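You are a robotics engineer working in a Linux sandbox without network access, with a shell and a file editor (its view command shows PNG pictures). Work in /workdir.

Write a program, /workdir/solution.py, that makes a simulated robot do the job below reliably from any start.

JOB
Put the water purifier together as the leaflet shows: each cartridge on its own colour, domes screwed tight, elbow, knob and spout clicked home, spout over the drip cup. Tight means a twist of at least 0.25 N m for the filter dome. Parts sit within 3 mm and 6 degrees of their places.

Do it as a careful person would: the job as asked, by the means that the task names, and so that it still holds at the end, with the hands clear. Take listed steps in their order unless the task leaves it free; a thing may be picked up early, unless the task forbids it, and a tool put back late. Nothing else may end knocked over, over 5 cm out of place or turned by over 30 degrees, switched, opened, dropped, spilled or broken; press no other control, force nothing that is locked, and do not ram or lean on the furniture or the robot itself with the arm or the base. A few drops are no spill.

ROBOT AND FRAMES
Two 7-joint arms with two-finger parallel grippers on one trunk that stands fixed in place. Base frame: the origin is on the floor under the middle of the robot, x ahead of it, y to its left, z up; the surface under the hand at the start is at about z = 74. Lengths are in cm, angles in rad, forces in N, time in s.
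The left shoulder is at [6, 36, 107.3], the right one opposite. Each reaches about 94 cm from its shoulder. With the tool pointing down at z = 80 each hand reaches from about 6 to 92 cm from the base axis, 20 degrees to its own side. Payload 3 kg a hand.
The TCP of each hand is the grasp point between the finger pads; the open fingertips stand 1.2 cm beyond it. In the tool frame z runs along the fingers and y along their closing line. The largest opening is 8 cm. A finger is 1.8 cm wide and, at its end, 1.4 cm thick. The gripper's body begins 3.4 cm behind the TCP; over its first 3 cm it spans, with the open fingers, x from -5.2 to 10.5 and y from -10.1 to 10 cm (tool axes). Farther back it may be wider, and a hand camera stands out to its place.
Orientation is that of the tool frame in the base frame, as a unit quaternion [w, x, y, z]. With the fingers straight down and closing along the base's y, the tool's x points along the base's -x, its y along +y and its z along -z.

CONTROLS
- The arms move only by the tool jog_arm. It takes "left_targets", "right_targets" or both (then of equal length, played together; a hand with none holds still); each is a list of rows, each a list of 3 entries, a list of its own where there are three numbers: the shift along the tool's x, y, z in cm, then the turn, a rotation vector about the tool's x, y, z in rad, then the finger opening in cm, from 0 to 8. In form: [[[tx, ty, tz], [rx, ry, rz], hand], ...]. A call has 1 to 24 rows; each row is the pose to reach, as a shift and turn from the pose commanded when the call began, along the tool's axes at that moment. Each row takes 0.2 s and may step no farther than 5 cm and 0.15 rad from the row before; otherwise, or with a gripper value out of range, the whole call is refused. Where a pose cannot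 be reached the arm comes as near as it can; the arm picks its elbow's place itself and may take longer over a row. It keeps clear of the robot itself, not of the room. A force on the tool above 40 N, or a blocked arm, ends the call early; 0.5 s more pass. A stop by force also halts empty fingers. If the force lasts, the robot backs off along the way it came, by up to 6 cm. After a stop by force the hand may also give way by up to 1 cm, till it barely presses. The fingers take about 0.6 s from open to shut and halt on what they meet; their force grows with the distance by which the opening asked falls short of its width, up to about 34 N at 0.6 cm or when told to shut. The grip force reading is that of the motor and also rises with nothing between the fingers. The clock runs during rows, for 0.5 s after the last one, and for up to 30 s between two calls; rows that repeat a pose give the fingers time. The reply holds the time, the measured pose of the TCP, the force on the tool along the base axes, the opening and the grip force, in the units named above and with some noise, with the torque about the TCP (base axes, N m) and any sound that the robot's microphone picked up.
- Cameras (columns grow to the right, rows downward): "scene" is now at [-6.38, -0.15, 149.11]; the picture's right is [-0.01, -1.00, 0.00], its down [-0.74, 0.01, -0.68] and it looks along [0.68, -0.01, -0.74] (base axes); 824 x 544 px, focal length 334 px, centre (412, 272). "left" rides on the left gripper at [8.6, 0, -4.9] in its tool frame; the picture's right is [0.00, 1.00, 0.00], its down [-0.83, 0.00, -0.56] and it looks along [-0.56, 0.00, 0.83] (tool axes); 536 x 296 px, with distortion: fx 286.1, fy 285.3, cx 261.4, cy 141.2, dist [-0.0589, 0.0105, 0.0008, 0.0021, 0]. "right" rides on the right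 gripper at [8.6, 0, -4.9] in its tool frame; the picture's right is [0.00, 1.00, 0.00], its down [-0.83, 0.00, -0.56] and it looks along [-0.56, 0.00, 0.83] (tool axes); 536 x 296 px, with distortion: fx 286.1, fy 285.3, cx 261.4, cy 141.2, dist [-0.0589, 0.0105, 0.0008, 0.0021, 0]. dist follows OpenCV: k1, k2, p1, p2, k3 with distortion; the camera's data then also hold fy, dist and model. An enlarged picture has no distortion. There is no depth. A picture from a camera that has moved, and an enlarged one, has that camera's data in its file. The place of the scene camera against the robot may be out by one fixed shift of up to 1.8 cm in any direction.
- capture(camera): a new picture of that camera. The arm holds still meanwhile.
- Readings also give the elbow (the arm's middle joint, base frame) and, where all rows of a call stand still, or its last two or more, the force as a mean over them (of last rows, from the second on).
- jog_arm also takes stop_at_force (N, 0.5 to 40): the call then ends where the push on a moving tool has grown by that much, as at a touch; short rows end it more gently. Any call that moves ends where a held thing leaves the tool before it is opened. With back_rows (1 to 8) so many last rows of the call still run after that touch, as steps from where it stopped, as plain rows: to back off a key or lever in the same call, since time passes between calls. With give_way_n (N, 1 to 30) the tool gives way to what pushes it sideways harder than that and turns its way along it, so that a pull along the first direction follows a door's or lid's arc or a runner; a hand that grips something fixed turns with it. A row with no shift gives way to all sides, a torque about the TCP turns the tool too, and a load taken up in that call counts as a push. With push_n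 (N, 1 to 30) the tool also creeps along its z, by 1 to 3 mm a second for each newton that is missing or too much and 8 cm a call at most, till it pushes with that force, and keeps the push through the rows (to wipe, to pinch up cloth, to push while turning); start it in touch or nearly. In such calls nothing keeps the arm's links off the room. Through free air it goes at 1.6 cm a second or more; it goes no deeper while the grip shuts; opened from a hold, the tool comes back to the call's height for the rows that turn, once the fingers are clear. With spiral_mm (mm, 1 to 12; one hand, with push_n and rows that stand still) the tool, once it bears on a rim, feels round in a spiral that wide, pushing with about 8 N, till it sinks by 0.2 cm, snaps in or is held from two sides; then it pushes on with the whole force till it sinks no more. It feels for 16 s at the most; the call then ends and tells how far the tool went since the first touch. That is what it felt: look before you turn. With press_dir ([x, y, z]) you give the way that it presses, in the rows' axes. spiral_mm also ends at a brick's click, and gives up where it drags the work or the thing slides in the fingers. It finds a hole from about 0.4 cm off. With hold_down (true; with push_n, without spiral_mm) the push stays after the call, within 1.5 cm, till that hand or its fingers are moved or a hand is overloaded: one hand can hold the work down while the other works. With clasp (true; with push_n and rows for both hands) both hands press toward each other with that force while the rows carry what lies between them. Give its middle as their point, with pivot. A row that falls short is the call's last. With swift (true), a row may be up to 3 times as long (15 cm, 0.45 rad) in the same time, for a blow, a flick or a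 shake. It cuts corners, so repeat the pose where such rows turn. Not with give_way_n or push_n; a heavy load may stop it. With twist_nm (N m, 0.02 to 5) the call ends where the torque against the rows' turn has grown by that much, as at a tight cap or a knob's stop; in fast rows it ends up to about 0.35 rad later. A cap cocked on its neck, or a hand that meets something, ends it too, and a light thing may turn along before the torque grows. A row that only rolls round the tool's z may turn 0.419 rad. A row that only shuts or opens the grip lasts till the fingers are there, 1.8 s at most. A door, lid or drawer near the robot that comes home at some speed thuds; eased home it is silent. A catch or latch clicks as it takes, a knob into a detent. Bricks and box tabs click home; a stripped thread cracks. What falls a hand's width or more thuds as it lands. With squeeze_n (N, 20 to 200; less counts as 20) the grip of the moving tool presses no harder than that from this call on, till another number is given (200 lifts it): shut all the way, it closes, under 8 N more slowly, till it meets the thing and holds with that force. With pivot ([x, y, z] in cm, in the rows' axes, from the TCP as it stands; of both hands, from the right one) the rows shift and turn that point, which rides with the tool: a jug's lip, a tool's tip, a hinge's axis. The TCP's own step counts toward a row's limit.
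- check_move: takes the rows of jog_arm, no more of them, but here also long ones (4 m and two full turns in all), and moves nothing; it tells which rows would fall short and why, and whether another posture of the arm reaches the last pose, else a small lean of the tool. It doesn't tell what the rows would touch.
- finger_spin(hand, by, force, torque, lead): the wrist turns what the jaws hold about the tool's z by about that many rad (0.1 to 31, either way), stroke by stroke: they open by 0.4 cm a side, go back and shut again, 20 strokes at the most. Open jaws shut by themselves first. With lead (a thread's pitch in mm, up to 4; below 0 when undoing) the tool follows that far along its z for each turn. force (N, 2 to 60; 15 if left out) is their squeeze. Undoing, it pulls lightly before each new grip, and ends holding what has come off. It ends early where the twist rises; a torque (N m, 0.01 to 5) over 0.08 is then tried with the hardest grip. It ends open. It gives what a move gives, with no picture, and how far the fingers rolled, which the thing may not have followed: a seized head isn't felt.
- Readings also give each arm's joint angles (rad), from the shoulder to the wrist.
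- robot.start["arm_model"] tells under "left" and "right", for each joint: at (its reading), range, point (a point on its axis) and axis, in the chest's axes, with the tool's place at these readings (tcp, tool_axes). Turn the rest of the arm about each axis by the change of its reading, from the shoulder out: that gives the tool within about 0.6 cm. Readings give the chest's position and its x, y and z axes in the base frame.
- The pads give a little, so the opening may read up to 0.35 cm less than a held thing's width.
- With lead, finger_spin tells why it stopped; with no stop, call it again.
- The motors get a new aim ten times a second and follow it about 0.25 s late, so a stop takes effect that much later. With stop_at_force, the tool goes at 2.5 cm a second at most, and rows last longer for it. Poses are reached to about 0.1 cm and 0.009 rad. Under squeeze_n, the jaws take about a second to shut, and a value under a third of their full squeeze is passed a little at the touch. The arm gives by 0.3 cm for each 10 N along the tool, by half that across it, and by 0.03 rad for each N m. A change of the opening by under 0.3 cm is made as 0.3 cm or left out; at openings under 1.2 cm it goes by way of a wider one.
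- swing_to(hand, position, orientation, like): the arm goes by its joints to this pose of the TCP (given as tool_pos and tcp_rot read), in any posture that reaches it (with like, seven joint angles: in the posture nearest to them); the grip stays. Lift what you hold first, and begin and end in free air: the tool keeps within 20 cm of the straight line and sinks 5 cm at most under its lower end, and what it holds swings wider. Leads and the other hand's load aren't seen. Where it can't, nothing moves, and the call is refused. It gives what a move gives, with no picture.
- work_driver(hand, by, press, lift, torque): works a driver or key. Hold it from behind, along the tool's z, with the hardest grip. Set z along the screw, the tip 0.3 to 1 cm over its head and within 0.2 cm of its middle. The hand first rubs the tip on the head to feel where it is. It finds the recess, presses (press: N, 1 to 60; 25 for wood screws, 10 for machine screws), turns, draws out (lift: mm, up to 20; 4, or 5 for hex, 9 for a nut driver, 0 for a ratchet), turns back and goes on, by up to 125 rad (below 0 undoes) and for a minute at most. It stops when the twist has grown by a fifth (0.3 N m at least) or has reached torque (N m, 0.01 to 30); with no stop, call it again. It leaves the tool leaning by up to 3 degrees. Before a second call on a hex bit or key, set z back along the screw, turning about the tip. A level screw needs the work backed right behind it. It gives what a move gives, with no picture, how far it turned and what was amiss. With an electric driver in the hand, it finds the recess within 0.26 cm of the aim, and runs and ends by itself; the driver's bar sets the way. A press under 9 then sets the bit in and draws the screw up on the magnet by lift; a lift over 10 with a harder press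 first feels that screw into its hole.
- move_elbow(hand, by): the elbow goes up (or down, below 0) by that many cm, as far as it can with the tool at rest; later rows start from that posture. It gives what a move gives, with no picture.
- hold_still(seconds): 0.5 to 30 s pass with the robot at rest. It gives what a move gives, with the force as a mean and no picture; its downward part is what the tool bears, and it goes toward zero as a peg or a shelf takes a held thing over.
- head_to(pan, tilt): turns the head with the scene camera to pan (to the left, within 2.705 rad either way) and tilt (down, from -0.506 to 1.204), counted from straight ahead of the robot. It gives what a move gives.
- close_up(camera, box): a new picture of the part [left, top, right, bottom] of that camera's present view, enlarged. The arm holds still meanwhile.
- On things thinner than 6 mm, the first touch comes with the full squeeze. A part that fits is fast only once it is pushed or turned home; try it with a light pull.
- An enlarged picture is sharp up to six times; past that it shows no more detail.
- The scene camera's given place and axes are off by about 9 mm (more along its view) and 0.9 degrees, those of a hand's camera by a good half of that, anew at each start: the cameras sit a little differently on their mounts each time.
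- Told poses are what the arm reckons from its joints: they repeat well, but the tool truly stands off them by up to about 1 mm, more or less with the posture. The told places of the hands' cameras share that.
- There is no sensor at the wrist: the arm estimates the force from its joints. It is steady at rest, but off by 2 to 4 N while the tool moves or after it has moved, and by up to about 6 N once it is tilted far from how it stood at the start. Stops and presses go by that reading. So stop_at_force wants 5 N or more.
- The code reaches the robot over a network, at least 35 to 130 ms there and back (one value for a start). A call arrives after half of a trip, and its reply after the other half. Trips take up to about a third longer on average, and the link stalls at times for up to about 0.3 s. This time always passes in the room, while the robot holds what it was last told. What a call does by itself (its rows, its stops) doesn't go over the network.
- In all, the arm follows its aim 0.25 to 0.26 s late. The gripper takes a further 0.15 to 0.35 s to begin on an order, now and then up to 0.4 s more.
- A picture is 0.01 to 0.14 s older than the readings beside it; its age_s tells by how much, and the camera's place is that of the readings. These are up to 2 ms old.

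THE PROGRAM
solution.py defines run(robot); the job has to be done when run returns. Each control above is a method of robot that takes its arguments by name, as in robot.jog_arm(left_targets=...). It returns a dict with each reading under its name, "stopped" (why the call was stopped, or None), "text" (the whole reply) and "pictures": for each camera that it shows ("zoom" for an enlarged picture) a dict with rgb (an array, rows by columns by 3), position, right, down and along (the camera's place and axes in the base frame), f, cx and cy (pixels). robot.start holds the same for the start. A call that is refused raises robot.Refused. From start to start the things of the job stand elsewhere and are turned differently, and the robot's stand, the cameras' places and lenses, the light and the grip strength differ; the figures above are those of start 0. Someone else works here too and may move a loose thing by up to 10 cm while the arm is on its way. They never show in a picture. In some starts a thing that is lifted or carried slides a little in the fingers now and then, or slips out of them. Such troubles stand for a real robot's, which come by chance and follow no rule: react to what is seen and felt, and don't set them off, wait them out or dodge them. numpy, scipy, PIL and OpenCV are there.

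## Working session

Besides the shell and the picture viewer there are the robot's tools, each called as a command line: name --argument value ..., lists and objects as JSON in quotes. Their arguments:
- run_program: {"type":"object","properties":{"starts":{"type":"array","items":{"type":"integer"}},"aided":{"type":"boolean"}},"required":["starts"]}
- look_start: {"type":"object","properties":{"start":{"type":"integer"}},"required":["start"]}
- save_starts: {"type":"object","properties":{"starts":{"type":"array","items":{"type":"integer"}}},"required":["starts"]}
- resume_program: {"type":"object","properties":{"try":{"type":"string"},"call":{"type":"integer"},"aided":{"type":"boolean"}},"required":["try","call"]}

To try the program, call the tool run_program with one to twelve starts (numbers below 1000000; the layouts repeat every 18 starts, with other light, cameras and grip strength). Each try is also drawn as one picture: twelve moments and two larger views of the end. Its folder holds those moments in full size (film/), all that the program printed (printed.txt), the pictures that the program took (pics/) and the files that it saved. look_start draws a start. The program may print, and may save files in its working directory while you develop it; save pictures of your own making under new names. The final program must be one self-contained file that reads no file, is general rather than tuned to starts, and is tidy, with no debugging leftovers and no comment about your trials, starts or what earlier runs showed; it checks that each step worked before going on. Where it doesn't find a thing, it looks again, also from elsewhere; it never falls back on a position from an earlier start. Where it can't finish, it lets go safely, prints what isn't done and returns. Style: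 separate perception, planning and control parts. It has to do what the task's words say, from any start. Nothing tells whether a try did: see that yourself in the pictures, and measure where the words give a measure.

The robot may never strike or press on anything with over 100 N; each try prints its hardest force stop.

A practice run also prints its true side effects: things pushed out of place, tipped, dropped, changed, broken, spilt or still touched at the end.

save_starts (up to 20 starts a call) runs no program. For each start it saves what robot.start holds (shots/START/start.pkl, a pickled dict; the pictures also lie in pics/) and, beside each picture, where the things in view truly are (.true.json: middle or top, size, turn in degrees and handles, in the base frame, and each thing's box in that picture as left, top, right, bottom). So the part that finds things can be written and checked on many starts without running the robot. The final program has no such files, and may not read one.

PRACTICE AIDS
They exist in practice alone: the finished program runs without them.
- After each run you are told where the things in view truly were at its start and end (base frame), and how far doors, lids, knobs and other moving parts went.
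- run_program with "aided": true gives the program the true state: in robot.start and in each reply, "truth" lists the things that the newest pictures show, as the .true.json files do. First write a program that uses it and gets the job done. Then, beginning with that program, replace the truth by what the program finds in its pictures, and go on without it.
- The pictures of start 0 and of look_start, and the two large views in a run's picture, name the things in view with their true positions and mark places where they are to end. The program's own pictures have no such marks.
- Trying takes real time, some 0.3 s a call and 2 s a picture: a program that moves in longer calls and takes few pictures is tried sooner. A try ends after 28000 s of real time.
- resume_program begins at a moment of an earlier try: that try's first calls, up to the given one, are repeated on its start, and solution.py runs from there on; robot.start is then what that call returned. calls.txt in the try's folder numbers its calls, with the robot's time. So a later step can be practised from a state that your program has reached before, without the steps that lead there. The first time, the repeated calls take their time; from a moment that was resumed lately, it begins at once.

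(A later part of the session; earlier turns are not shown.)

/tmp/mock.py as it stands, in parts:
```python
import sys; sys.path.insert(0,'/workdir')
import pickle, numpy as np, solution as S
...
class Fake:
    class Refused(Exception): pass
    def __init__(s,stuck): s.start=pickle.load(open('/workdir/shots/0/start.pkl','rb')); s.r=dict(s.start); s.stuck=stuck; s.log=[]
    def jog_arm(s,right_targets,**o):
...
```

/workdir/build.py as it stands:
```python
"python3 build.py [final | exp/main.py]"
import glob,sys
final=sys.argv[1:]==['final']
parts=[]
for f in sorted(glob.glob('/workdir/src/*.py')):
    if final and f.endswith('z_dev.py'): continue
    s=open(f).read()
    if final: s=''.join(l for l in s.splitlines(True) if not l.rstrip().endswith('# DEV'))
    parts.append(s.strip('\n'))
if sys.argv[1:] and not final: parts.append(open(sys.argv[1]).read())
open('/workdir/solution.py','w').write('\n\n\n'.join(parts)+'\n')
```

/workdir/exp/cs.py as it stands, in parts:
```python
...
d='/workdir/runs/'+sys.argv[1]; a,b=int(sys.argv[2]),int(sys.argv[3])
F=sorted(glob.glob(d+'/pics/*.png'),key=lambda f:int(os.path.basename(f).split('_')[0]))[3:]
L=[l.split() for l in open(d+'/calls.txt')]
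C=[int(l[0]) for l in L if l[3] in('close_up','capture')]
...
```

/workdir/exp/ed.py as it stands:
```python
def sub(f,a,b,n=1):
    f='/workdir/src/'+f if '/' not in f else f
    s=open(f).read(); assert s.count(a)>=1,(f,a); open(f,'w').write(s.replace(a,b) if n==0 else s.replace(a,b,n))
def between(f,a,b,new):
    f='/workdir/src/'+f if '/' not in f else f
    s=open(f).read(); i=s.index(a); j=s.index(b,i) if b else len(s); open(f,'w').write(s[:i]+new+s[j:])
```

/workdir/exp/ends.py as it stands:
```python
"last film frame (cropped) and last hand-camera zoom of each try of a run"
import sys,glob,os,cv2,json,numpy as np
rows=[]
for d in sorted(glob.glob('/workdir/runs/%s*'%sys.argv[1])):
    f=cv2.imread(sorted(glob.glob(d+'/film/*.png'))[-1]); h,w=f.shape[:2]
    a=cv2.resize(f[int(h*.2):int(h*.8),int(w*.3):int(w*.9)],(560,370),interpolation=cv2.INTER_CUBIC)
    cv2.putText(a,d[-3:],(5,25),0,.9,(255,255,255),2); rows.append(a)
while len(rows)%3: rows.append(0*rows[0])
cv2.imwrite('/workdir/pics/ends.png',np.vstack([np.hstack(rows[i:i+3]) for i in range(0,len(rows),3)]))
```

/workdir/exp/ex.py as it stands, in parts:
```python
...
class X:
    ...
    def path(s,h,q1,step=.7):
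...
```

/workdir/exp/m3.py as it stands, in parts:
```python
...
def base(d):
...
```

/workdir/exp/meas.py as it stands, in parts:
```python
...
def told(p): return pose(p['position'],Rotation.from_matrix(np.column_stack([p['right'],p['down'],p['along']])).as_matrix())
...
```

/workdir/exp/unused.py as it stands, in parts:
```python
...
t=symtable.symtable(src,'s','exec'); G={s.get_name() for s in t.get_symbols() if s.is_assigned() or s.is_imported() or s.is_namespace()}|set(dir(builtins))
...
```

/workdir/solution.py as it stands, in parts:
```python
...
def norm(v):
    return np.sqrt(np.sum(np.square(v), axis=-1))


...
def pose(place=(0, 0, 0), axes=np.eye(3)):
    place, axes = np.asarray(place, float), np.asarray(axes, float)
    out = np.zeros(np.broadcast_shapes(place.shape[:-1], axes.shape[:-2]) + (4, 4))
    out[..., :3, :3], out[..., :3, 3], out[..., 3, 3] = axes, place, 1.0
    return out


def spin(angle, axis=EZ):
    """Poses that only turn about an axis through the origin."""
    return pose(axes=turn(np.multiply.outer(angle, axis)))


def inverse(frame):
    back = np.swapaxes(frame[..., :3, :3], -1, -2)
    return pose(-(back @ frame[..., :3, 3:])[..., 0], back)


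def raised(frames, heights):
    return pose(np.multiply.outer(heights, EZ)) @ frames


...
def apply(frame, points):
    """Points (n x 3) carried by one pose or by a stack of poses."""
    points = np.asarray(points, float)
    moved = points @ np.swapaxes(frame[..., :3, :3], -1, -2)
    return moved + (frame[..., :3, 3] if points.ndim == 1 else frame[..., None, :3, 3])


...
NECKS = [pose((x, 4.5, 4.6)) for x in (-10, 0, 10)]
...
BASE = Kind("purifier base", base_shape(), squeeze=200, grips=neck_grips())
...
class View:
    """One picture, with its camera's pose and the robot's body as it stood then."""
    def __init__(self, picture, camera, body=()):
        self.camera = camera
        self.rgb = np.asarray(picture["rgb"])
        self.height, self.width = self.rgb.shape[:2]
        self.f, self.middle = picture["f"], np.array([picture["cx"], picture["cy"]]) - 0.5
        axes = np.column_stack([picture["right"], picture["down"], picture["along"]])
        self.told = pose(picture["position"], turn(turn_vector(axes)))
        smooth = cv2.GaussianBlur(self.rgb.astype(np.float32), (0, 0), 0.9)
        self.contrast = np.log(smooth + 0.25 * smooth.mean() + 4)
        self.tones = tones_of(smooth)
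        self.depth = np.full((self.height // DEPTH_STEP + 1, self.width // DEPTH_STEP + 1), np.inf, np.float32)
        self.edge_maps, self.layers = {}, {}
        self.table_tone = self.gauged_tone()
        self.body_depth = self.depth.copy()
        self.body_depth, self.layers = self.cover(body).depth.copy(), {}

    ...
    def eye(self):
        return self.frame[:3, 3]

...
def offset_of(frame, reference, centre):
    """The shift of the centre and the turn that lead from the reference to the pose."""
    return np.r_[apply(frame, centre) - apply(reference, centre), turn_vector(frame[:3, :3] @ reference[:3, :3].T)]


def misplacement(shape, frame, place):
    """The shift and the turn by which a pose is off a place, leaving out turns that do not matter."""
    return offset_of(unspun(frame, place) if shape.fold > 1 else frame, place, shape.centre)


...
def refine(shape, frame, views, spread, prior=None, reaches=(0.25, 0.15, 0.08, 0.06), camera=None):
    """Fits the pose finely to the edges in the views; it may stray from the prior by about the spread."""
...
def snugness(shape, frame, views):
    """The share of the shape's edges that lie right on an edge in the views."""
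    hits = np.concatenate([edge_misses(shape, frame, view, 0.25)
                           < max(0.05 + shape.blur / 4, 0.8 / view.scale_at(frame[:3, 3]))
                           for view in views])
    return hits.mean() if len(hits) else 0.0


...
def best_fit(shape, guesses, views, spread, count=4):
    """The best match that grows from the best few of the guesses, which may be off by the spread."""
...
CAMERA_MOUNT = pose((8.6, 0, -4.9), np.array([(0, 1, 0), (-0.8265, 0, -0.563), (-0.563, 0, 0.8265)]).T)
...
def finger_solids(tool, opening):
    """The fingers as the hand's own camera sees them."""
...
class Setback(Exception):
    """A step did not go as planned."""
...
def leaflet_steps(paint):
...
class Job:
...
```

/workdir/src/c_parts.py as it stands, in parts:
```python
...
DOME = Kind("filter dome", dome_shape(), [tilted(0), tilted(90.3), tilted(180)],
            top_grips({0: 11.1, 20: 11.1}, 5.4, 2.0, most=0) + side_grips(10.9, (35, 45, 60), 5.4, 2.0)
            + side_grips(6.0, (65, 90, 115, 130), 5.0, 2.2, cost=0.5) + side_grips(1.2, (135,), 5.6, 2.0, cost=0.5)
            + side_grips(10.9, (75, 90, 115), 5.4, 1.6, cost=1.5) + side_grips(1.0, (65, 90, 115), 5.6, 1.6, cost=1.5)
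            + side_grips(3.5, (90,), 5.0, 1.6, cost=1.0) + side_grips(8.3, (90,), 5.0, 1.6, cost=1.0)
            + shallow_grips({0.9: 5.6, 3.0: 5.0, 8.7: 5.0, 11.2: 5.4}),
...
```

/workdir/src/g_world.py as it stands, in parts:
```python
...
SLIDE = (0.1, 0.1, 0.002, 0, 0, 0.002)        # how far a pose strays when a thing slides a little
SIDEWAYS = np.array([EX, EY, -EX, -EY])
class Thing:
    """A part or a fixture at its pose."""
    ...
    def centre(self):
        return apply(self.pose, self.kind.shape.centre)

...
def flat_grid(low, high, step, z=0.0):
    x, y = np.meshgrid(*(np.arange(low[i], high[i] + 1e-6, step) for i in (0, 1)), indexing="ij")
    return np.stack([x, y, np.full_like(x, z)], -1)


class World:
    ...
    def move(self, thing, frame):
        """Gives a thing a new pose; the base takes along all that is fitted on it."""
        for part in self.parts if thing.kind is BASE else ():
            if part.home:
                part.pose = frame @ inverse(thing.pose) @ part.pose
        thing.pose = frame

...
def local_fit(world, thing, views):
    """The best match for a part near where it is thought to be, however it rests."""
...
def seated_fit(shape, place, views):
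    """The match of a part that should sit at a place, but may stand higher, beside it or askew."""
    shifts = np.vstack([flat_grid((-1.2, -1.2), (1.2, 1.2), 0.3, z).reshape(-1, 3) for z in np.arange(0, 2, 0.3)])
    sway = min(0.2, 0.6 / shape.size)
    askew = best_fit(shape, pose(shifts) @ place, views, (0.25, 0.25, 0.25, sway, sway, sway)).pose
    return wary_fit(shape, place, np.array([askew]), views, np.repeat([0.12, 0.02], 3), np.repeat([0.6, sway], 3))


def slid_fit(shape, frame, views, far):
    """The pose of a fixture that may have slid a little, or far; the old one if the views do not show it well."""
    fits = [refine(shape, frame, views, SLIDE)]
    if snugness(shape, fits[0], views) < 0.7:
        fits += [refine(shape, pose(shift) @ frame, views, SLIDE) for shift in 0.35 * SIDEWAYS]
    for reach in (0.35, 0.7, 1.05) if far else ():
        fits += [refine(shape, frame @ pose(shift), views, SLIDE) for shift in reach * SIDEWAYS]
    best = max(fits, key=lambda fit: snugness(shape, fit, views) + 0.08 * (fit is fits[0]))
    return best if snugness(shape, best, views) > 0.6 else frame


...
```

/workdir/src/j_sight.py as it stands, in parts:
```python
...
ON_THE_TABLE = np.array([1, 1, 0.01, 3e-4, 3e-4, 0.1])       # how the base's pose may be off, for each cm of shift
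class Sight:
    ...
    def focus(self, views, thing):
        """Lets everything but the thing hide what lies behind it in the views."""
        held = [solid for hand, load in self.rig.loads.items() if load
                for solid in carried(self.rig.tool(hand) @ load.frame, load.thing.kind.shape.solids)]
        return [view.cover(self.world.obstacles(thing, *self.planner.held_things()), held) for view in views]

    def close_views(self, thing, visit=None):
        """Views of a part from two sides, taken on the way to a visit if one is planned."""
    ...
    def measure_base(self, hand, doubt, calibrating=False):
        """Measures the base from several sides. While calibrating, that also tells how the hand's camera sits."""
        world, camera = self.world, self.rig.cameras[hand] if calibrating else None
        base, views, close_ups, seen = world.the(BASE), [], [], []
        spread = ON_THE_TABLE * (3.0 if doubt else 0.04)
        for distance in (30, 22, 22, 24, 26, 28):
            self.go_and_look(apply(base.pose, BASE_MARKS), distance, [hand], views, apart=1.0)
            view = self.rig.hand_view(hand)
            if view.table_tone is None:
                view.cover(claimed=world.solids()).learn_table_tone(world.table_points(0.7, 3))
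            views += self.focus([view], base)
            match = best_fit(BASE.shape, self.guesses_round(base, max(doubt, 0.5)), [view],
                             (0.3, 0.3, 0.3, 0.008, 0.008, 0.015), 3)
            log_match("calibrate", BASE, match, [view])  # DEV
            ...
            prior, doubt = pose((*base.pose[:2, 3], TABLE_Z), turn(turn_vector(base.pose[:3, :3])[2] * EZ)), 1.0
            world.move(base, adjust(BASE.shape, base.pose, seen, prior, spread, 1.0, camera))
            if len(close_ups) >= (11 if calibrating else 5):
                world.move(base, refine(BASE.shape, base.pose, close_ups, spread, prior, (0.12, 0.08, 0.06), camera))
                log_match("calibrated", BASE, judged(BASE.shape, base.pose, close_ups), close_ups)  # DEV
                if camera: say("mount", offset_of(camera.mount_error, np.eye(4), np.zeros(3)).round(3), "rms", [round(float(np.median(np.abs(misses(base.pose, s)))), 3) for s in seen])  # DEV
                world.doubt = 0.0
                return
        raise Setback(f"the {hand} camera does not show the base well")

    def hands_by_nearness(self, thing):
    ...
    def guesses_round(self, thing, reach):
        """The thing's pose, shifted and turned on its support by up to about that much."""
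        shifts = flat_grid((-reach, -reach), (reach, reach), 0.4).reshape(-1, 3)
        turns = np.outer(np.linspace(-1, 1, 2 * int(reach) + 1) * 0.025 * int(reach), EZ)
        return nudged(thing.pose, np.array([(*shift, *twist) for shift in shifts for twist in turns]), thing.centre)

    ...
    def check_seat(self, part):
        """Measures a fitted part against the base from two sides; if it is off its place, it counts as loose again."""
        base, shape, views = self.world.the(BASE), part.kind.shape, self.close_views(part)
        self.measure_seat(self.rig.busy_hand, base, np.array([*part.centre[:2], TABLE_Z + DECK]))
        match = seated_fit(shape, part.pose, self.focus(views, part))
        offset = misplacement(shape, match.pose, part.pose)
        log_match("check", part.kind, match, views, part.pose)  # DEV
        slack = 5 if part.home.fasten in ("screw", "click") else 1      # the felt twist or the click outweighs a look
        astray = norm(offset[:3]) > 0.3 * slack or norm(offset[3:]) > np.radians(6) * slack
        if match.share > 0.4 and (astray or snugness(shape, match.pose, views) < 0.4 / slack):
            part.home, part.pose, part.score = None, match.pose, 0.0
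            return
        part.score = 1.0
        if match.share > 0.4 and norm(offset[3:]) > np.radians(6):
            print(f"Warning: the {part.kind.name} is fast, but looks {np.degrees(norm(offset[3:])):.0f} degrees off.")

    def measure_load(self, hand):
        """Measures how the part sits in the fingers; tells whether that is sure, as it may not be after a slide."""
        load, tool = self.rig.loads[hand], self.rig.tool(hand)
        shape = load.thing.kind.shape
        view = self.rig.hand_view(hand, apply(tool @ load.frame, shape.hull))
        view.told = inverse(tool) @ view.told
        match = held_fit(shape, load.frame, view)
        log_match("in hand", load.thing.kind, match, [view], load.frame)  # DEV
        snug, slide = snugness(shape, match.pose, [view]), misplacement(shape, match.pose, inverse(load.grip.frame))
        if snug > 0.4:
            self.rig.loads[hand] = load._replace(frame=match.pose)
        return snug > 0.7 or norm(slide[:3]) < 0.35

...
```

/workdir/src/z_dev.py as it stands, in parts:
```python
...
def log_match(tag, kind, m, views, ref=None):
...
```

```bash
cd /workdir; ./exp/t <<'EOF'
from ed import sub
sub('g_world.py','''def slid_fit(''','''def off_seat(shape, match, place, views, slack=1.0):
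    """Whether the views show that a part is not at its place, within so many times the job's tolerances."""
    offset = misplacement(shape, match.pose, place) / slack
    astray = norm(offset[:3]) > 0.3 or norm(offset[3:]) > np.radians(6)
    return match.share > 0.4 and (astray or snugness(shape, match.pose, views) < 0.4 / slack)


def slid_fit(''')
s=open('/workdir/src/j_sight.py').read()
a=s.index('        offset = misplacement(shape, match.pose, part.pose)\n'); b=s.index('\n    def measure_load')
s=s[:a]+'''        if off_seat(shape, match, part.pose, views):
            with suppress(Setback):
                self.measure_base(self.rig.busy_hand, 1.0)              # it may have slid, and the part with it
            match = seated_fit(shape, part.pose, self.focus(views, part))
        log_match("check", part.kind, match, views, part.pose)  # DEV
        slack = 5 if part.home.fasten in ("screw", "click") else 1      # the felt twist or the click outweighs a look
        if off_seat(shape, match, part.pose, views, slack):
            part.home, part.pose, part.score = None, match.pose, 0.0
            return
        part.score = 1.0
        if off_seat(shape, match, part.pose, views):
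            print(f"Warning: the {part.kind.name} is fast, but the pictures do not bear out its exact place.")
'''+s[b:]
open('/workdir/src/j_sight.py','w').write(s)
EOF
python3 build.py final; python3 exp/unused.py; cp solution.py exp/old/final_g.py; sed -n '/def check_seat/,/def measure_load/p' solution.py
cat > /tmp/mock2.py <<'EOF'
import sys; sys.path.insert(0,'/workdir')
import pickle, glob, os, json, cv2, numpy as np
from solution import *
# replays the right camera's calibration and the dome check on the pictures of the failed try
d='/workdir/runs/062_start231'
F=sorted(glob.glob(d+'/pics/*.png'),key=lambda f:int(os.path.basename(f).split('_')[0]))[3:]
C=[int(l.split()[0]) for l in open(d+'/calls.txt') if l.split()[3] in('close_up','capture')]
def pic(c):
    f=F[C.index(c)]; p=json.load(open(f[:-3]+'json')); p['rgb']=cv2.imread(f)[...,::-1].copy(); return p
class Fake:
    start=pickle.load(open('/workdir/shots/0/start.pkl','rb'))
j=Job(Fake()); W=j.world; B=pose((57.7,-25.3,74))@spin(np.radians(-97)); base=Thing(BASE,pose(-(apply(B,BASE.shape.centre)-B[:3,3])*(1,1,0))@B); W.things=[base]
queue=[c for c in C if c<80 and pic(c)['position'][2]<135]; print(queue); width=8
def hand_view(hand,*a):
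    if not queue: raise Setback('no more pictures')
    p=pic(queue.pop(0)); cam=j.rig.cameras[hand]; return View(p,cam,finger_solids(View(p,cam).told@inverse(CAMERA_MOUNT),width))
j.rig.hand_view=hand_view; j.sight.go_and_look=lambda *a,**k:'right'; j.rig.busy_hand='right'
j.sight.measure_base('right',6.0,True); print(base.centre.round(2),offset_of(j.rig.cameras['right'].mount_error,np.eye(4),np.zeros(3)).round(3)); first=base.pose
steps=leaflet_steps({0:'white',1:'black',2:'orange'})
for s in steps[:10]: t=Thing(s.kind,raised(base.pose@s.place,-s.sink)); t.home=s; W.things.append(t)
width=7.4
for c in (503,508,561,588):
    queue=[c]; v=j.sight.focus([hand_view('right')],base)
    m=best_fit(BASE.shape,j.sight.guesses_round(base,1.0),v,(.3,.3,.02,.001,.001,.015),3)
    print(c,[( offset_of(f,first,NECKS[0][:3,3])[[0,1,5]].round(3).tolist(),round(float(snugness(BASE.shape,f,v)),2)) for f in (first,slid_fit(BASE.shape,first,v,False),slid_fit(BASE.shape,first,v,True),m.pose)])
queue=[558,560,561,588,587,590,592]; j.sight.check_seat(t); print('home',bool(t.home),offset_of(base.pose,first,NECKS[0][:3,3]).round(3))
EOF
time python3 /tmp/mock2.py; python3 /tmp/mock.py | cut -c1-100
```

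```text
3218 lines; 0 over 120; 0 over 130
    def check_seat(self, part):
        """Measures a fitted part against the base from two sides; if it is off its place, it counts as loose again."""
        base, shape, views = self.world.the(BASE), part.kind.shape, self.close_views(part)
        self.measure_seat(self.rig.busy_hand, base, np.array([*part.centre[:2], TABLE_Z + DECK]))
        match = seated_fit(shape, part.pose, self.focus(views, part))
        if off_seat(shape, match, part.pose, views):
            with suppress(Setback):
                self.measure_base(self.rig.busy_hand, 1.0)              # it may have slid, and the part with it
            match = seated_fit(shape, part.pose, self.focus(views, part))
        slack = 5 if part.home.fasten in ("screw", "click") else 1      # the felt twist or the click outweighs a look
        if off_seat(shape, match, part.pose, views, slack):
            part.home, part.pose, part.score = None, match.pose, 0.0
            return
        part.score = 1.0
        if off_seat(shape, match, part.pose, views):
            print(f"Warning: the {part.kind.name} is fast, but the pictures do not bear out its exact place.")

    def measure_load(self, hand):
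[21, 22, 23, 24, 30, 31, 32, 33, 43, 44, 45, 46, 48, 49, 50, 51, 56, 57, 58, 59, 61, 62, 63, 64, 67, 68, 69, 70, 74, 75, 76, 77]
[ 57.76 -25.48  77.08] [-0.024  0.122 -0.655 -0.011 -0.009  0.008]
503 [([0.0, 0.0, 0.0], 0.35), ([-0.183, 0.113, 0.002], 0.98), ([-0.183, 0.113, 0.002], 0.98), ([-0.185, 0.124, 0.003], 0.97)]
508 [([0.0, 0.0, 0.0], 0.47), ([-0.244, 0.132, 0.0], 0.98), ([-0.244, 0.132, 0.0], 0.98), ([-0.24, 0.15, 0.002], 0.99)]
561 [([0.0, 0.0, 0.0], 0.47), ([-0.504, -0.145, 0.0], 0.93), ([-0.504, -0.145, 0.0], 0.93), ([-0.518, -0.15, 0.003], 0.95)]
588 [([0.0, 0.0, 0.0], 0.38), ([0.0, 0.0, 0.0], 0.38), ([0.0, 0.0, 0.0], 0.38), ([-0.574, -0.252, 0.001], 0.69)]
home True [-0.504 -0.145  0.     0.    -0.     0.   ]
Setback the filter dome does not come off the base 0.0 {'left': None, 'right': None} [ 64.79 -15.14 
[(np.float64(88.4), 8.0, {}, None), (np.float64(88.4), 0.0, {'squeeze_n': 200}, None), (np.float64(8
lifted
[(np.float64(88.4), 8.0, {}, None), (np.float64(88.4), 0.0, {'squeeze_n': 200}, None), (np.float64(8
real	0m5.388s
user	0m5.404s
sys	0m0.095s
```

View /workdir/pics/ends.png

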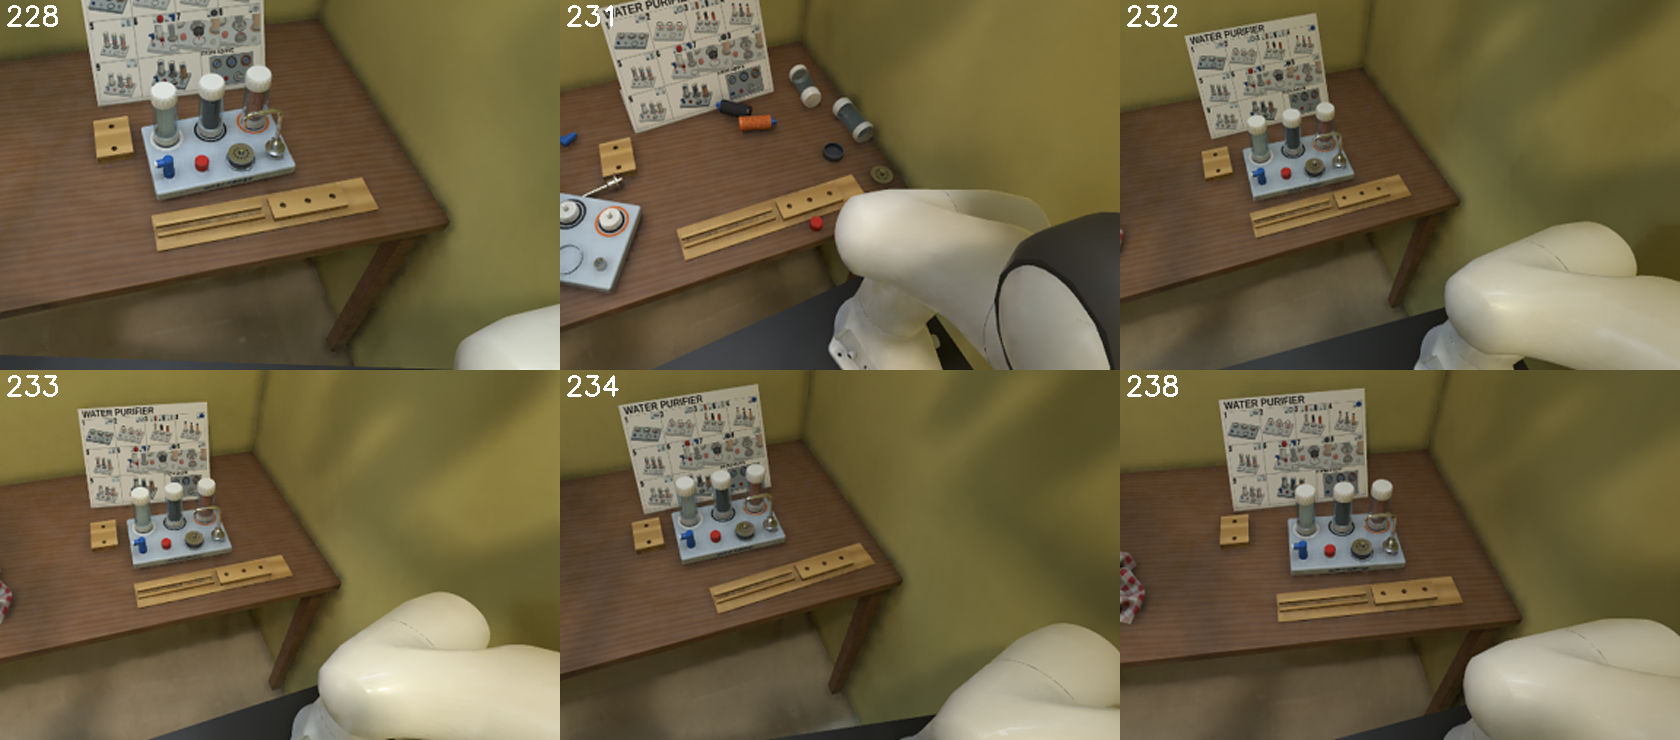

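```bash
cd /workdir; python3 - <<'EOF'
s=open('/tmp/mock2.py').read()
s=s[:s.index('for c in (503')]+'''
queue=[508]; v=j.sight.focus([hand_view('right')],base); W.move(base,slid_fit(BASE.shape,first,v,False)); before=base.pose
queue=[561]; v=j.sight.focus([hand_view('right')],base); true=slid_fit(BASE.shape,first,v,False)
f=slid_fit(BASE.shape,before,v,False); print('from 508: miss %.2f sn %.2f'%(norm((f-true)[:3,3]),snugness(BASE.shape,f,v)))
print(np.array([[norm((slid_fit(BASE.shape,pose((x,y,0))@true,v,False)-true)[:3,3]) for x in np.arange(-.6,.61,.15)] for y in np.arange(-.6,.61,.15)]).round(1))
queue=[558,560]; vs=j.sight.close_views(t)
for name,P in (('stale',before),('true',true)):
    W.move(base,P); m=seated_fit(DOME.shape,t.pose,j.sight.focus(vs,t)); print(name,misplacement(DOME.shape,m.pose,t.pose).round(2),'sn %.2f'%snugness(DOME.shape,m.pose,vs),off_seat(DOME.shape,m,t.pose,vs),off_seat(DOME.shape,m,t.pose,vs,5))
queue=[585,587]; vs=j.sight.close_views(t); m=local_fit(W,t,vs); print('inspect',misplacement(DOME.shape,m.pose,t.pose).round(2),m.score)
'''
open('/tmp/mock3.py','w').write(s)
EOF
time python3 /tmp/mock3.py
```

```text
[21, 22, 23, 24, 30, 31, 32, 33, 43, 44, 45, 46, 48, 49, 50, 51, 56, 57, 58, 59, 61, 62, 63, 64, 67, 68, 69, 70, 74, 75, 76, 77]
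[ 57.76 -25.48  77.08] [-0.024  0.122 -0.655 -0.011 -0.009  0.008]
from 508: miss 0.01 sn 0.93
[[0.8 0.6 0.7 0.6 0.  0.6 0.7 0.8 0.6]
 [0.8 0.6 0.5 0.  0.  0.  0.5 0.6 0.8]
 [0.7 0.5 0.4 0.  0.  0.  0.6 0.5 0.7]
 [0.6 0.  0.  0.  0.  0.  0.  0.  0.6]
 [0.6 0.  0.  0.  0.  0.  0.  0.  0. ]
 [0.6 0.  0.  0.  0.  0.  0.  0.  0. ]
 [0.7 0.5 0.4 0.  0.  0.  0.4 0.5 0.7]
 [0.8 0.6 0.5 0.  0.  0.  0.5 0.6 0.8]
 [0.8 0.8 0.7 0.6 0.  0.  0.7 0.8 0.8]]
stale [-0.25 -0.32 -0.01 -0.   -0.    0.  ] sn 0.71 True False
true [ 0.01 -0.04 -0.01 -0.   -0.    0.  ] sn 0.72 False False
inspect [ 0.02 -0.1   0.02 -0.    0.   -0.  ] 0.30782335434397656
real	0m14.497s
user	0m14.547s
sys	0m0.104s
```

```bash
cd /workdir; ./exp/t <<'EOF'
from ed import sub
sub('g_world.py','''        fits += [refine(shape, pose(shift) @ frame, views, SLIDE) for shift in 0.35 * SIDEWAYS]
''','''        shifts = flat_grid((-0.35, -0.35), (0.35, 0.35), 0.35).reshape(-1, 3)
        fits += [refine(shape, pose(shift) @ frame, views, SLIDE) for shift in shifts]
''')
EOF
python3 build.py final; python3 exp/unused.py; cp solution.py exp/old/final_g.py; python3 /tmp/mock3.py | tail -13
python3 - <<'EOF'
s=open('/tmp/mock2.py').read()
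s=s[:s.index('for c in (503')]+'''
W.move(base,pose((0.3,0.6,0))@first)
queue=[558,560,561,588,561,587,560,588,561,579,577]; j.sight.check_seat(t); print('remeasured: home',bool(t.home),offset_of(base.pose,first,NECKS[0][:3,3]).round(3),len(queue))
'''
exec(s)
EOF
grep -n "DEV\|say(\|log_\|open(" solution.py | head
```

```text
3219 lines; 0 over 120; 0 over 130
from 508: miss 0.01 sn 0.94
[[0.8 0.6 0.  0.6 0.  0.6 0.  0.8 0.6]
 [0.6 0.  0.  0.  0.  0.  0.  0.  0.8]
 [0.7 0.  0.  0.  0.  0.  0.  0.  0. ]
 [0.6 0.  0.  0.  0.  0.  0.  0.  0.6]
 [0.6 0.  0.  0.  0.  0.  0.  0.  0. ]
 [0.6 0.  0.  0.  0.  0.  0.  0.  0. ]
 [0.7 0.  0.  0.  0.  0.  0.  0.  0. ]
 [0.8 0.  0.  0.  0.  0.  0.  0.  0. ]
 [0.8 0.8 0.  0.6 0.  0.  0.  0.  0.8]]
stale [-0.24 -0.33 -0.01 -0.   -0.    0.  ] sn 0.70 True False
true [ 0.01 -0.04 -0.01 -0.   -0.    0.  ] sn 0.71 False False
inspect [ 0.02 -0.1   0.02 -0.    0.   -0.  ] 0.29786619572294215
[21, 22, 23, 24, 30, 31, 32, 33, 43, 44, 45, 46, 48, 49, 50, 51, 56, 57, 58, 59, 61, 62, 63, 64, 67, 68, 69, 70, 74, 75, 76, 77]
[ 57.76 -25.48  77.08] [-0.024  0.122 -0.655 -0.011 -0.009  0.008]
Warning: the filter dome is fast, but the pictures do not bear out its exact place.
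remeasured: home True [-0.553  0.382  0.181 -0.     0.     0.022] 0
```

```bash
cd /workdir; ./exp/t <<'EOF'
from ed import sub
sub('j_sight.py','''        spread = ON_THE_TABLE * (3.0 if doubt else 0.04)
''','''        spread, before = ON_THE_TABLE * (3.0 if doubt else 0.04), base.pose
''')
sub('j_sight.py','''        raise Setback(f"the {hand} camera does not show the base well")
''','''        world.move(base, before)
        raise Setback(f"the {hand} camera does not show the base well")
''')
EOF
python3 build.py final; python3 exp/unused.py; cp solution.py exp/old/final_g.py; python3 /tmp/mock2.py | tail -2; grep -H "calibrated #[0-9][0-9][0-9]" runs/0[345]*/log.txt | cut -c1-150 | head
```

```text
3220 lines; 0 over 120; 0 over 130
588 [([0.0, 0.0, 0.0], 0.38), ([-0.515, -0.261, 0.0], 0.68), ([-0.515, -0.261, 0.0], 0.68), ([-0.574, -0.252, 0.001], 0.69)]
home True [-0.504 -0.145  0.     0.    -0.     0.   ]
```

run_program --starts '[231,237,239,249]' --aided false

```text
start 231: the program ran to its end; ended at 1776 s after 1214 calls; force stops 0; side effects: none; picture: runs/063_start231/film.png
truly, at the start (base frame, cm): purifier base middle [57.7, -25.3, 77.1], turned -97.0 degrees; sealing ring middle [38.2, -10.3, 75.7], turned -94.0 degrees; sediment cartridge middle [33.7, 0.0, 78.2], turned -7.0 degrees; sealing ring middle [37.7, -17.7, 75.7], turned -94.0 degrees; carbon cartridge middle [42.8, 3.5, 78.2], turned 79.0 degrees; cartridge stopper middle [42.2, -42.6, 75.2], turned 45.0 degrees; sealing ring middle [37.2, -25.2, 75.7], turned -94.0 degrees; mineral cartridge middle [47.6, 11.7, 78.2], turned -60.0 degrees; cartridge stopper middle [61.2, -48.7, 75.3], turned 155.0 degrees; drip cup middle [46.9, -51.9, 74.9],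 turned -88.0 degrees; drip grid middle [36.1, -59.4, 75.1], turned -92.0 degrees; filter dome middle [53.6, -61.6, 76.7], turned 90.0 degrees; filter dome middle [52.3, -44.9, 80.2], turned -95.0 degrees; filter dome middle [70.6, -56.2, 76.7], turned -98.0 degrees; hose elbow middle [75.2, 5.1, 75.0], turned -146.0 degrees; curved spout middle [64.7, 9.0, 75.6], turned -44.0 degrees
truly, at the end (base frame, cm): purifier base middle [57.6, -25.3, 77.1], turned -96.0 degrees; sediment cartridge middle [63.2, -16.0, 82.8], turned -31.0 degrees; carbon cartridge middle [62.2, -25.8, 82.8], turned 28.0 degrees; mineral cartridge middle [61.0, -35.8, 82.8], turned -146.0 degrees; drip cup middle [52.0, -28.7, 77.7], turned -89.0 degrees; drip grid middle [52.0, -28.8, 79.1], turned -6.0 degrees; filter dome middle [61.1, -35.8, 83.5], turned -171.0 degrees; filter dome middle [63.3, -15.9, 83.5], turned -61.0 degrees; filter dome middle [62.2, -25.9, 83.5], turned 169.0 degrees; hose elbow middle [53.9, -12.5, 79.3], turned -97.0 degrees; curved spout middle [51.5, -33.2, 83.2], turned -96.0 degrees; tap knob middle [53.0, -20.3, 78.2], turned 71.0 degrees
Setback: the filter dome has moved.
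Setback: the filter dome is not where it was.
Setback: the right hand did not get where it should (stopped in row 5 (right hand): the held thing left the tool; the commanded pose is now the measured one).
The purifier is put together.

start 237: the program ran to its end; ended at 1621 s after 1122 calls; force stops 0; side effects: none; picture: runs/063_start237/film.png
truly, at the start (base frame, cm): purifier base middle [56.2, -10.0, 77.1], turned -85.0 degrees; sealing ring middle [37.6, 2.2, 75.7], turned -82.0 degrees; sediment cartridge middle [39.6, 18.6, 78.2], turned -139.0 degrees; cartridge stopper middle [31.2, -2.4, 75.3], turned -151.0 degrees; sealing ring middle [38.7, -5.2, 75.7], turned -82.0 degrees; carbon cartridge middle [53.6, 26.5, 78.2], turned -126.0 degrees; cartridge stopper middle [35.1, -28.7, 75.3], turned 131.0 degrees; sealing ring middle [39.8, -12.7, 75.7], turned -82.0 degrees; mineral cartridge middle [34.1, 12.1, 78.2], turned -5.0 degrees; cartridge stopper middle [61.7, -31.0, 75.3], turned -37.0 degrees; drip cup middle [56.4, -43.2, 74.9], turned 56.0 degrees; drip grid middle [45.9, -43.8, 75.1], turned -17.0 degrees; filter dome middle [54.5, -34.6, 80.2], turned -88.0 degrees; filter dome middle [65.5, -41.5, 76.7], turned 12.0 degrees; filter dome middle [73.9, -33.8, 76.7], turned -2.0 degrees; hose elbow middle [70.2, -9.1, 75.0], turned -74.0 degrees
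truly, at the end (base frame, cm): purifier base middle [56.3, -10.0, 77.1], turned -86.0 degrees; sediment cartridge middle [60.0, 0.3, 82.8], turned -59.0 degrees; sealing ring middle [60.1, 0.3, 77.0], turned -32.0 degrees; carbon cartridge middle [60.9, -9.7, 82.8], turned 91.0 degrees; mineral cartridge middle [61.6, -19.6, 82.8], turned -46.0 degrees; drip cup middle [51.4, -14.5, 77.7], turned 166.0 degrees; drip grid middle [51.4, -14.5, 79.1], turned 79.0 degrees; filter dome middle [60.1, 0.3, 83.5], turned -62.0 degrees; filter dome middle [61.7, -19.6, 83.5], turned -68.0 degrees; filter dome middle [60.9, -9.7, 83.5], turned 150.0 degrees; hose elbow middle [50.2, 1.9, 79.3], turned -85.0 degrees; curved spout middle [51.8, -18.9, 83.2], turned -86.0 degrees; tap knob middle [50.8, -5.9, 78.2], turned -51.0 degrees
Setback: the left hand did not get where it should (stopped in row 7 (left hand): the held thing left the tool; the commanded pose is now the measured one).
Setback: the filter dome has moved.
The purifier is put together.

start 239: the program ran to its end; ended at 1417 s after 955 calls; force stops 0; side effects: none; picture: runs/063_start239/film.png
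truly, at the start (base frame, cm): purifier base middle [56.9, -22.5, 77.1], turned -85.0 degrees; sealing ring middle [37.8, -9.2, 75.7], turned -89.0 degrees; sediment cartridge middle [42.1, 11.0, 78.2], turned 77.0 degrees; cartridge stopper middle [44.0, -44.0, 75.3], turned -85.0 degrees; sealing ring middle [37.9, -16.7, 75.7], turned -89.0 degrees; carbon cartridge middle [50.1, 6.9, 78.2], turned 68.0 degrees; cartridge stopper middle [31.4, -32.0, 75.3], turned -29.0 degrees; sealing ring middle [38.1, -24.2, 75.7], turned -89.0 degrees; mineral cartridge middle [30.7, 2.5, 78.2], turned -99.0 degrees; cartridge stopper middle [50.1, -45.9, 75.3], turned -68.0 degrees; drip cup middle [56.8, -57.4, 74.9], turned -20.0 degrees; drip grid middle [47.2, -55.6, 75.1], turned 67.0 degrees; filter dome middle [66.0, -55.1, 76.7], turned 177.0 degrees; filter dome middle [57.2, -47.3, 80.2], turned -72.0 degrees; filter dome middle [74.2, -48.4, 76.7], turned -162.0 degrees; hose elbow middle [42.2, -1.3, 75.0], turned -34.0 degrees
truly, at the end (base frame, cm): purifier base middle [56.8, -22.4, 77.1], turned -85.0 degrees; sealing ring middle [60.5, -12.0, 77.0], turned -141.0 degrees; sediment cartridge middle [60.4, -12.1, 82.8], turned 41.0 degrees; sealing ring middle [61.4, -22.1, 77.0], turned -140.0 degrees; carbon cartridge middle [61.3, -22.0, 82.8], turned 2.0 degrees; sealing ring middle [62.3, -32.0, 77.0], turned -155.0 degrees; mineral cartridge middle [62.2, -31.9, 82.8], turned -156.0 degrees; drip cup middle [51.9, -26.8, 77.7], turned 108.0 degrees; drip grid middle [51.9, -26.8, 79.1], turned 154.0 degrees; filter dome middle [61.4, -22.0, 83.5], turned 149.0 degrees; filter dome middle [60.5, -12.1, 83.5], turned -43.0 degrees; filter dome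 middle [62.2, -32.0, 83.5], turned -93.0 degrees; hose elbow middle [50.5, -10.5, 79.3], turned -85.0 degrees; curved spout middle [52.4, -31.3, 83.2], turned -86.0 degrees; tap knob middle [51.2, -18.4, 78.2], turned -38.0 degrees
The purifier is put together.

start 249: the program ran to its end; ended at 1447 s after 971 calls; force stops 0; side effects: none; picture: runs/063_start249/film.png
truly, at the start (base frame, cm): purifier base middle [57.7, -25.3, 77.1], turned -97.0 degrees; sealing ring middle [38.2, -10.3, 75.7], turned -94.0 degrees; sediment cartridge middle [33.7, 0.0, 78.2], turned -7.0 degrees; cartridge stopper middle [28.3, -56.0, 75.3], turned 148.0 degrees; sealing ring middle [37.7, -17.7, 75.7], turned -94.0 degrees; carbon cartridge middle [42.8, 3.5, 78.2], turned 79.0 degrees; cartridge stopper middle [42.2, -42.6, 75.2], turned 45.0 degrees; sealing ring middle [37.2, -25.2, 75.7], turned -94.0 degrees; mineral cartridge middle [47.6, 11.7, 78.2], turned -60.0 degrees; drip cup middle [46.9, -51.9, 74.9], turned -88.0 degrees; drip grid middle [36.1, -59.4, 75.1], turned -92.0 degrees; filter dome middle [53.6, -61.6, 76.7], turned 90.0 degrees; filter dome middle [52.3, -44.9, 80.2], turned -95.0 degrees; filter dome middle [70.6, -56.2, 76.7], turned -98.0 degrees; hose elbow middle [75.2, 5.1, 75.0], turned -146.0 degrees; curved spout middle [64.7, 9.0, 75.6], turned -44.0 degrees
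truly, at the end (base frame, cm): purifier base middle [57.5, -25.3, 77.1], turned -97.0 degrees; sediment cartridge middle [63.2, -15.9, 82.8], turned -32.0 degrees; carbon cartridge middle [62.0, -25.9, 82.8], turned 68.0 degrees; mineral cartridge middle [60.9, -35.8, 82.8], turned -54.0 degrees; drip cup middle [51.9, -28.7, 77.7], turned -65.0 degrees; drip grid middle [51.9, -28.7, 79.1], turned -7.0 degrees; filter dome middle [60.9, -35.8, 83.5], turned 90.0 degrees; filter dome middle [63.2, -15.9, 83.5], turned -63.0 degrees; filter dome middle [62.1, -25.9, 83.5], turned 106.0 degrees; hose elbow middle [53.8, -12.4, 79.3], turned -97.0 degrees; curved spout middle [51.4, -33.1, 83.2], turned -96.0 degrees; tap knob middle [52.9, -20.3, 78.2], turned -118.0 degrees
The purifier is put together.
```

```bash
cd /workdir; python3 exp/ends.py 063; cmp solution.py exp/old/final_g.py && echo same; sed -n 1,30p solution.py; grep -n -i "start [0-9]\|trial\|earlier run\|debug\|TODO\|pickle\|truth\|open(" solution.py; for r in 061_start230 061_start242 061_start259 062_start228 062_start231 062_start232 062_start233 062_start234 062_start238 063_start231 063_start237 063_start239 063_start249; do echo $r $(grep -c "left the tool\|slipped out" runs/$r/printed.txt); done
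```

```text
same
"""Puts the water purifier together in the order of its leaflet.

Perception finds the parts by matching their shapes to the pictures, and keeps a model of the table.
Planning chooses from that model the next move, its grip and a clear way for the arm.
Control makes the move and checks its result; after a setback the robot looks round and plans afresh.
"""

import copy
import functools
import itertools
from collections import Counter, namedtuple
from contextlib import suppress

import cv2
import numpy as np
from scipy.spatial.transform import Rotation

# ======================================================================================
# Geometry helpers (lengths in cm, angles in rad, poses as 4 x 4 matrices)
# ======================================================================================

EX, EY, EZ = np.eye(3)
TABLE_Z = 74.0
HANDS = ("left", "right")


def norm(v):
    return np.sqrt(np.sum(np.square(v), axis=-1))


061_start230 2
061_start242 3
061_start259 0
062_start228 7
062_start231 1
062_start232 0
062_start233 0
062_start234 4
062_start238 4
063_start231 1
063_start237 1
063_start239 0
063_start249 0
```

View /workdir/pics/ends.png

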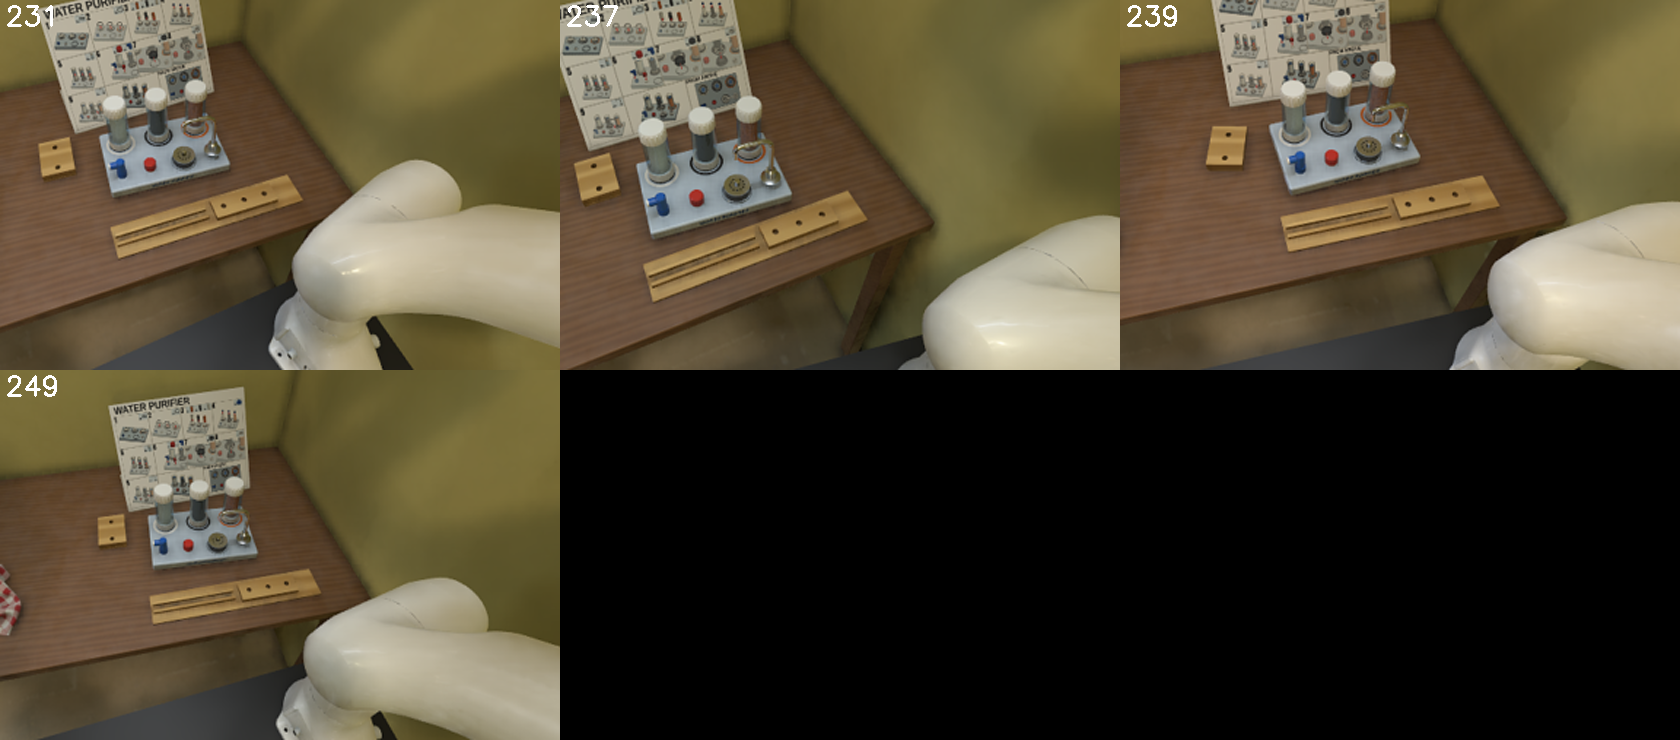

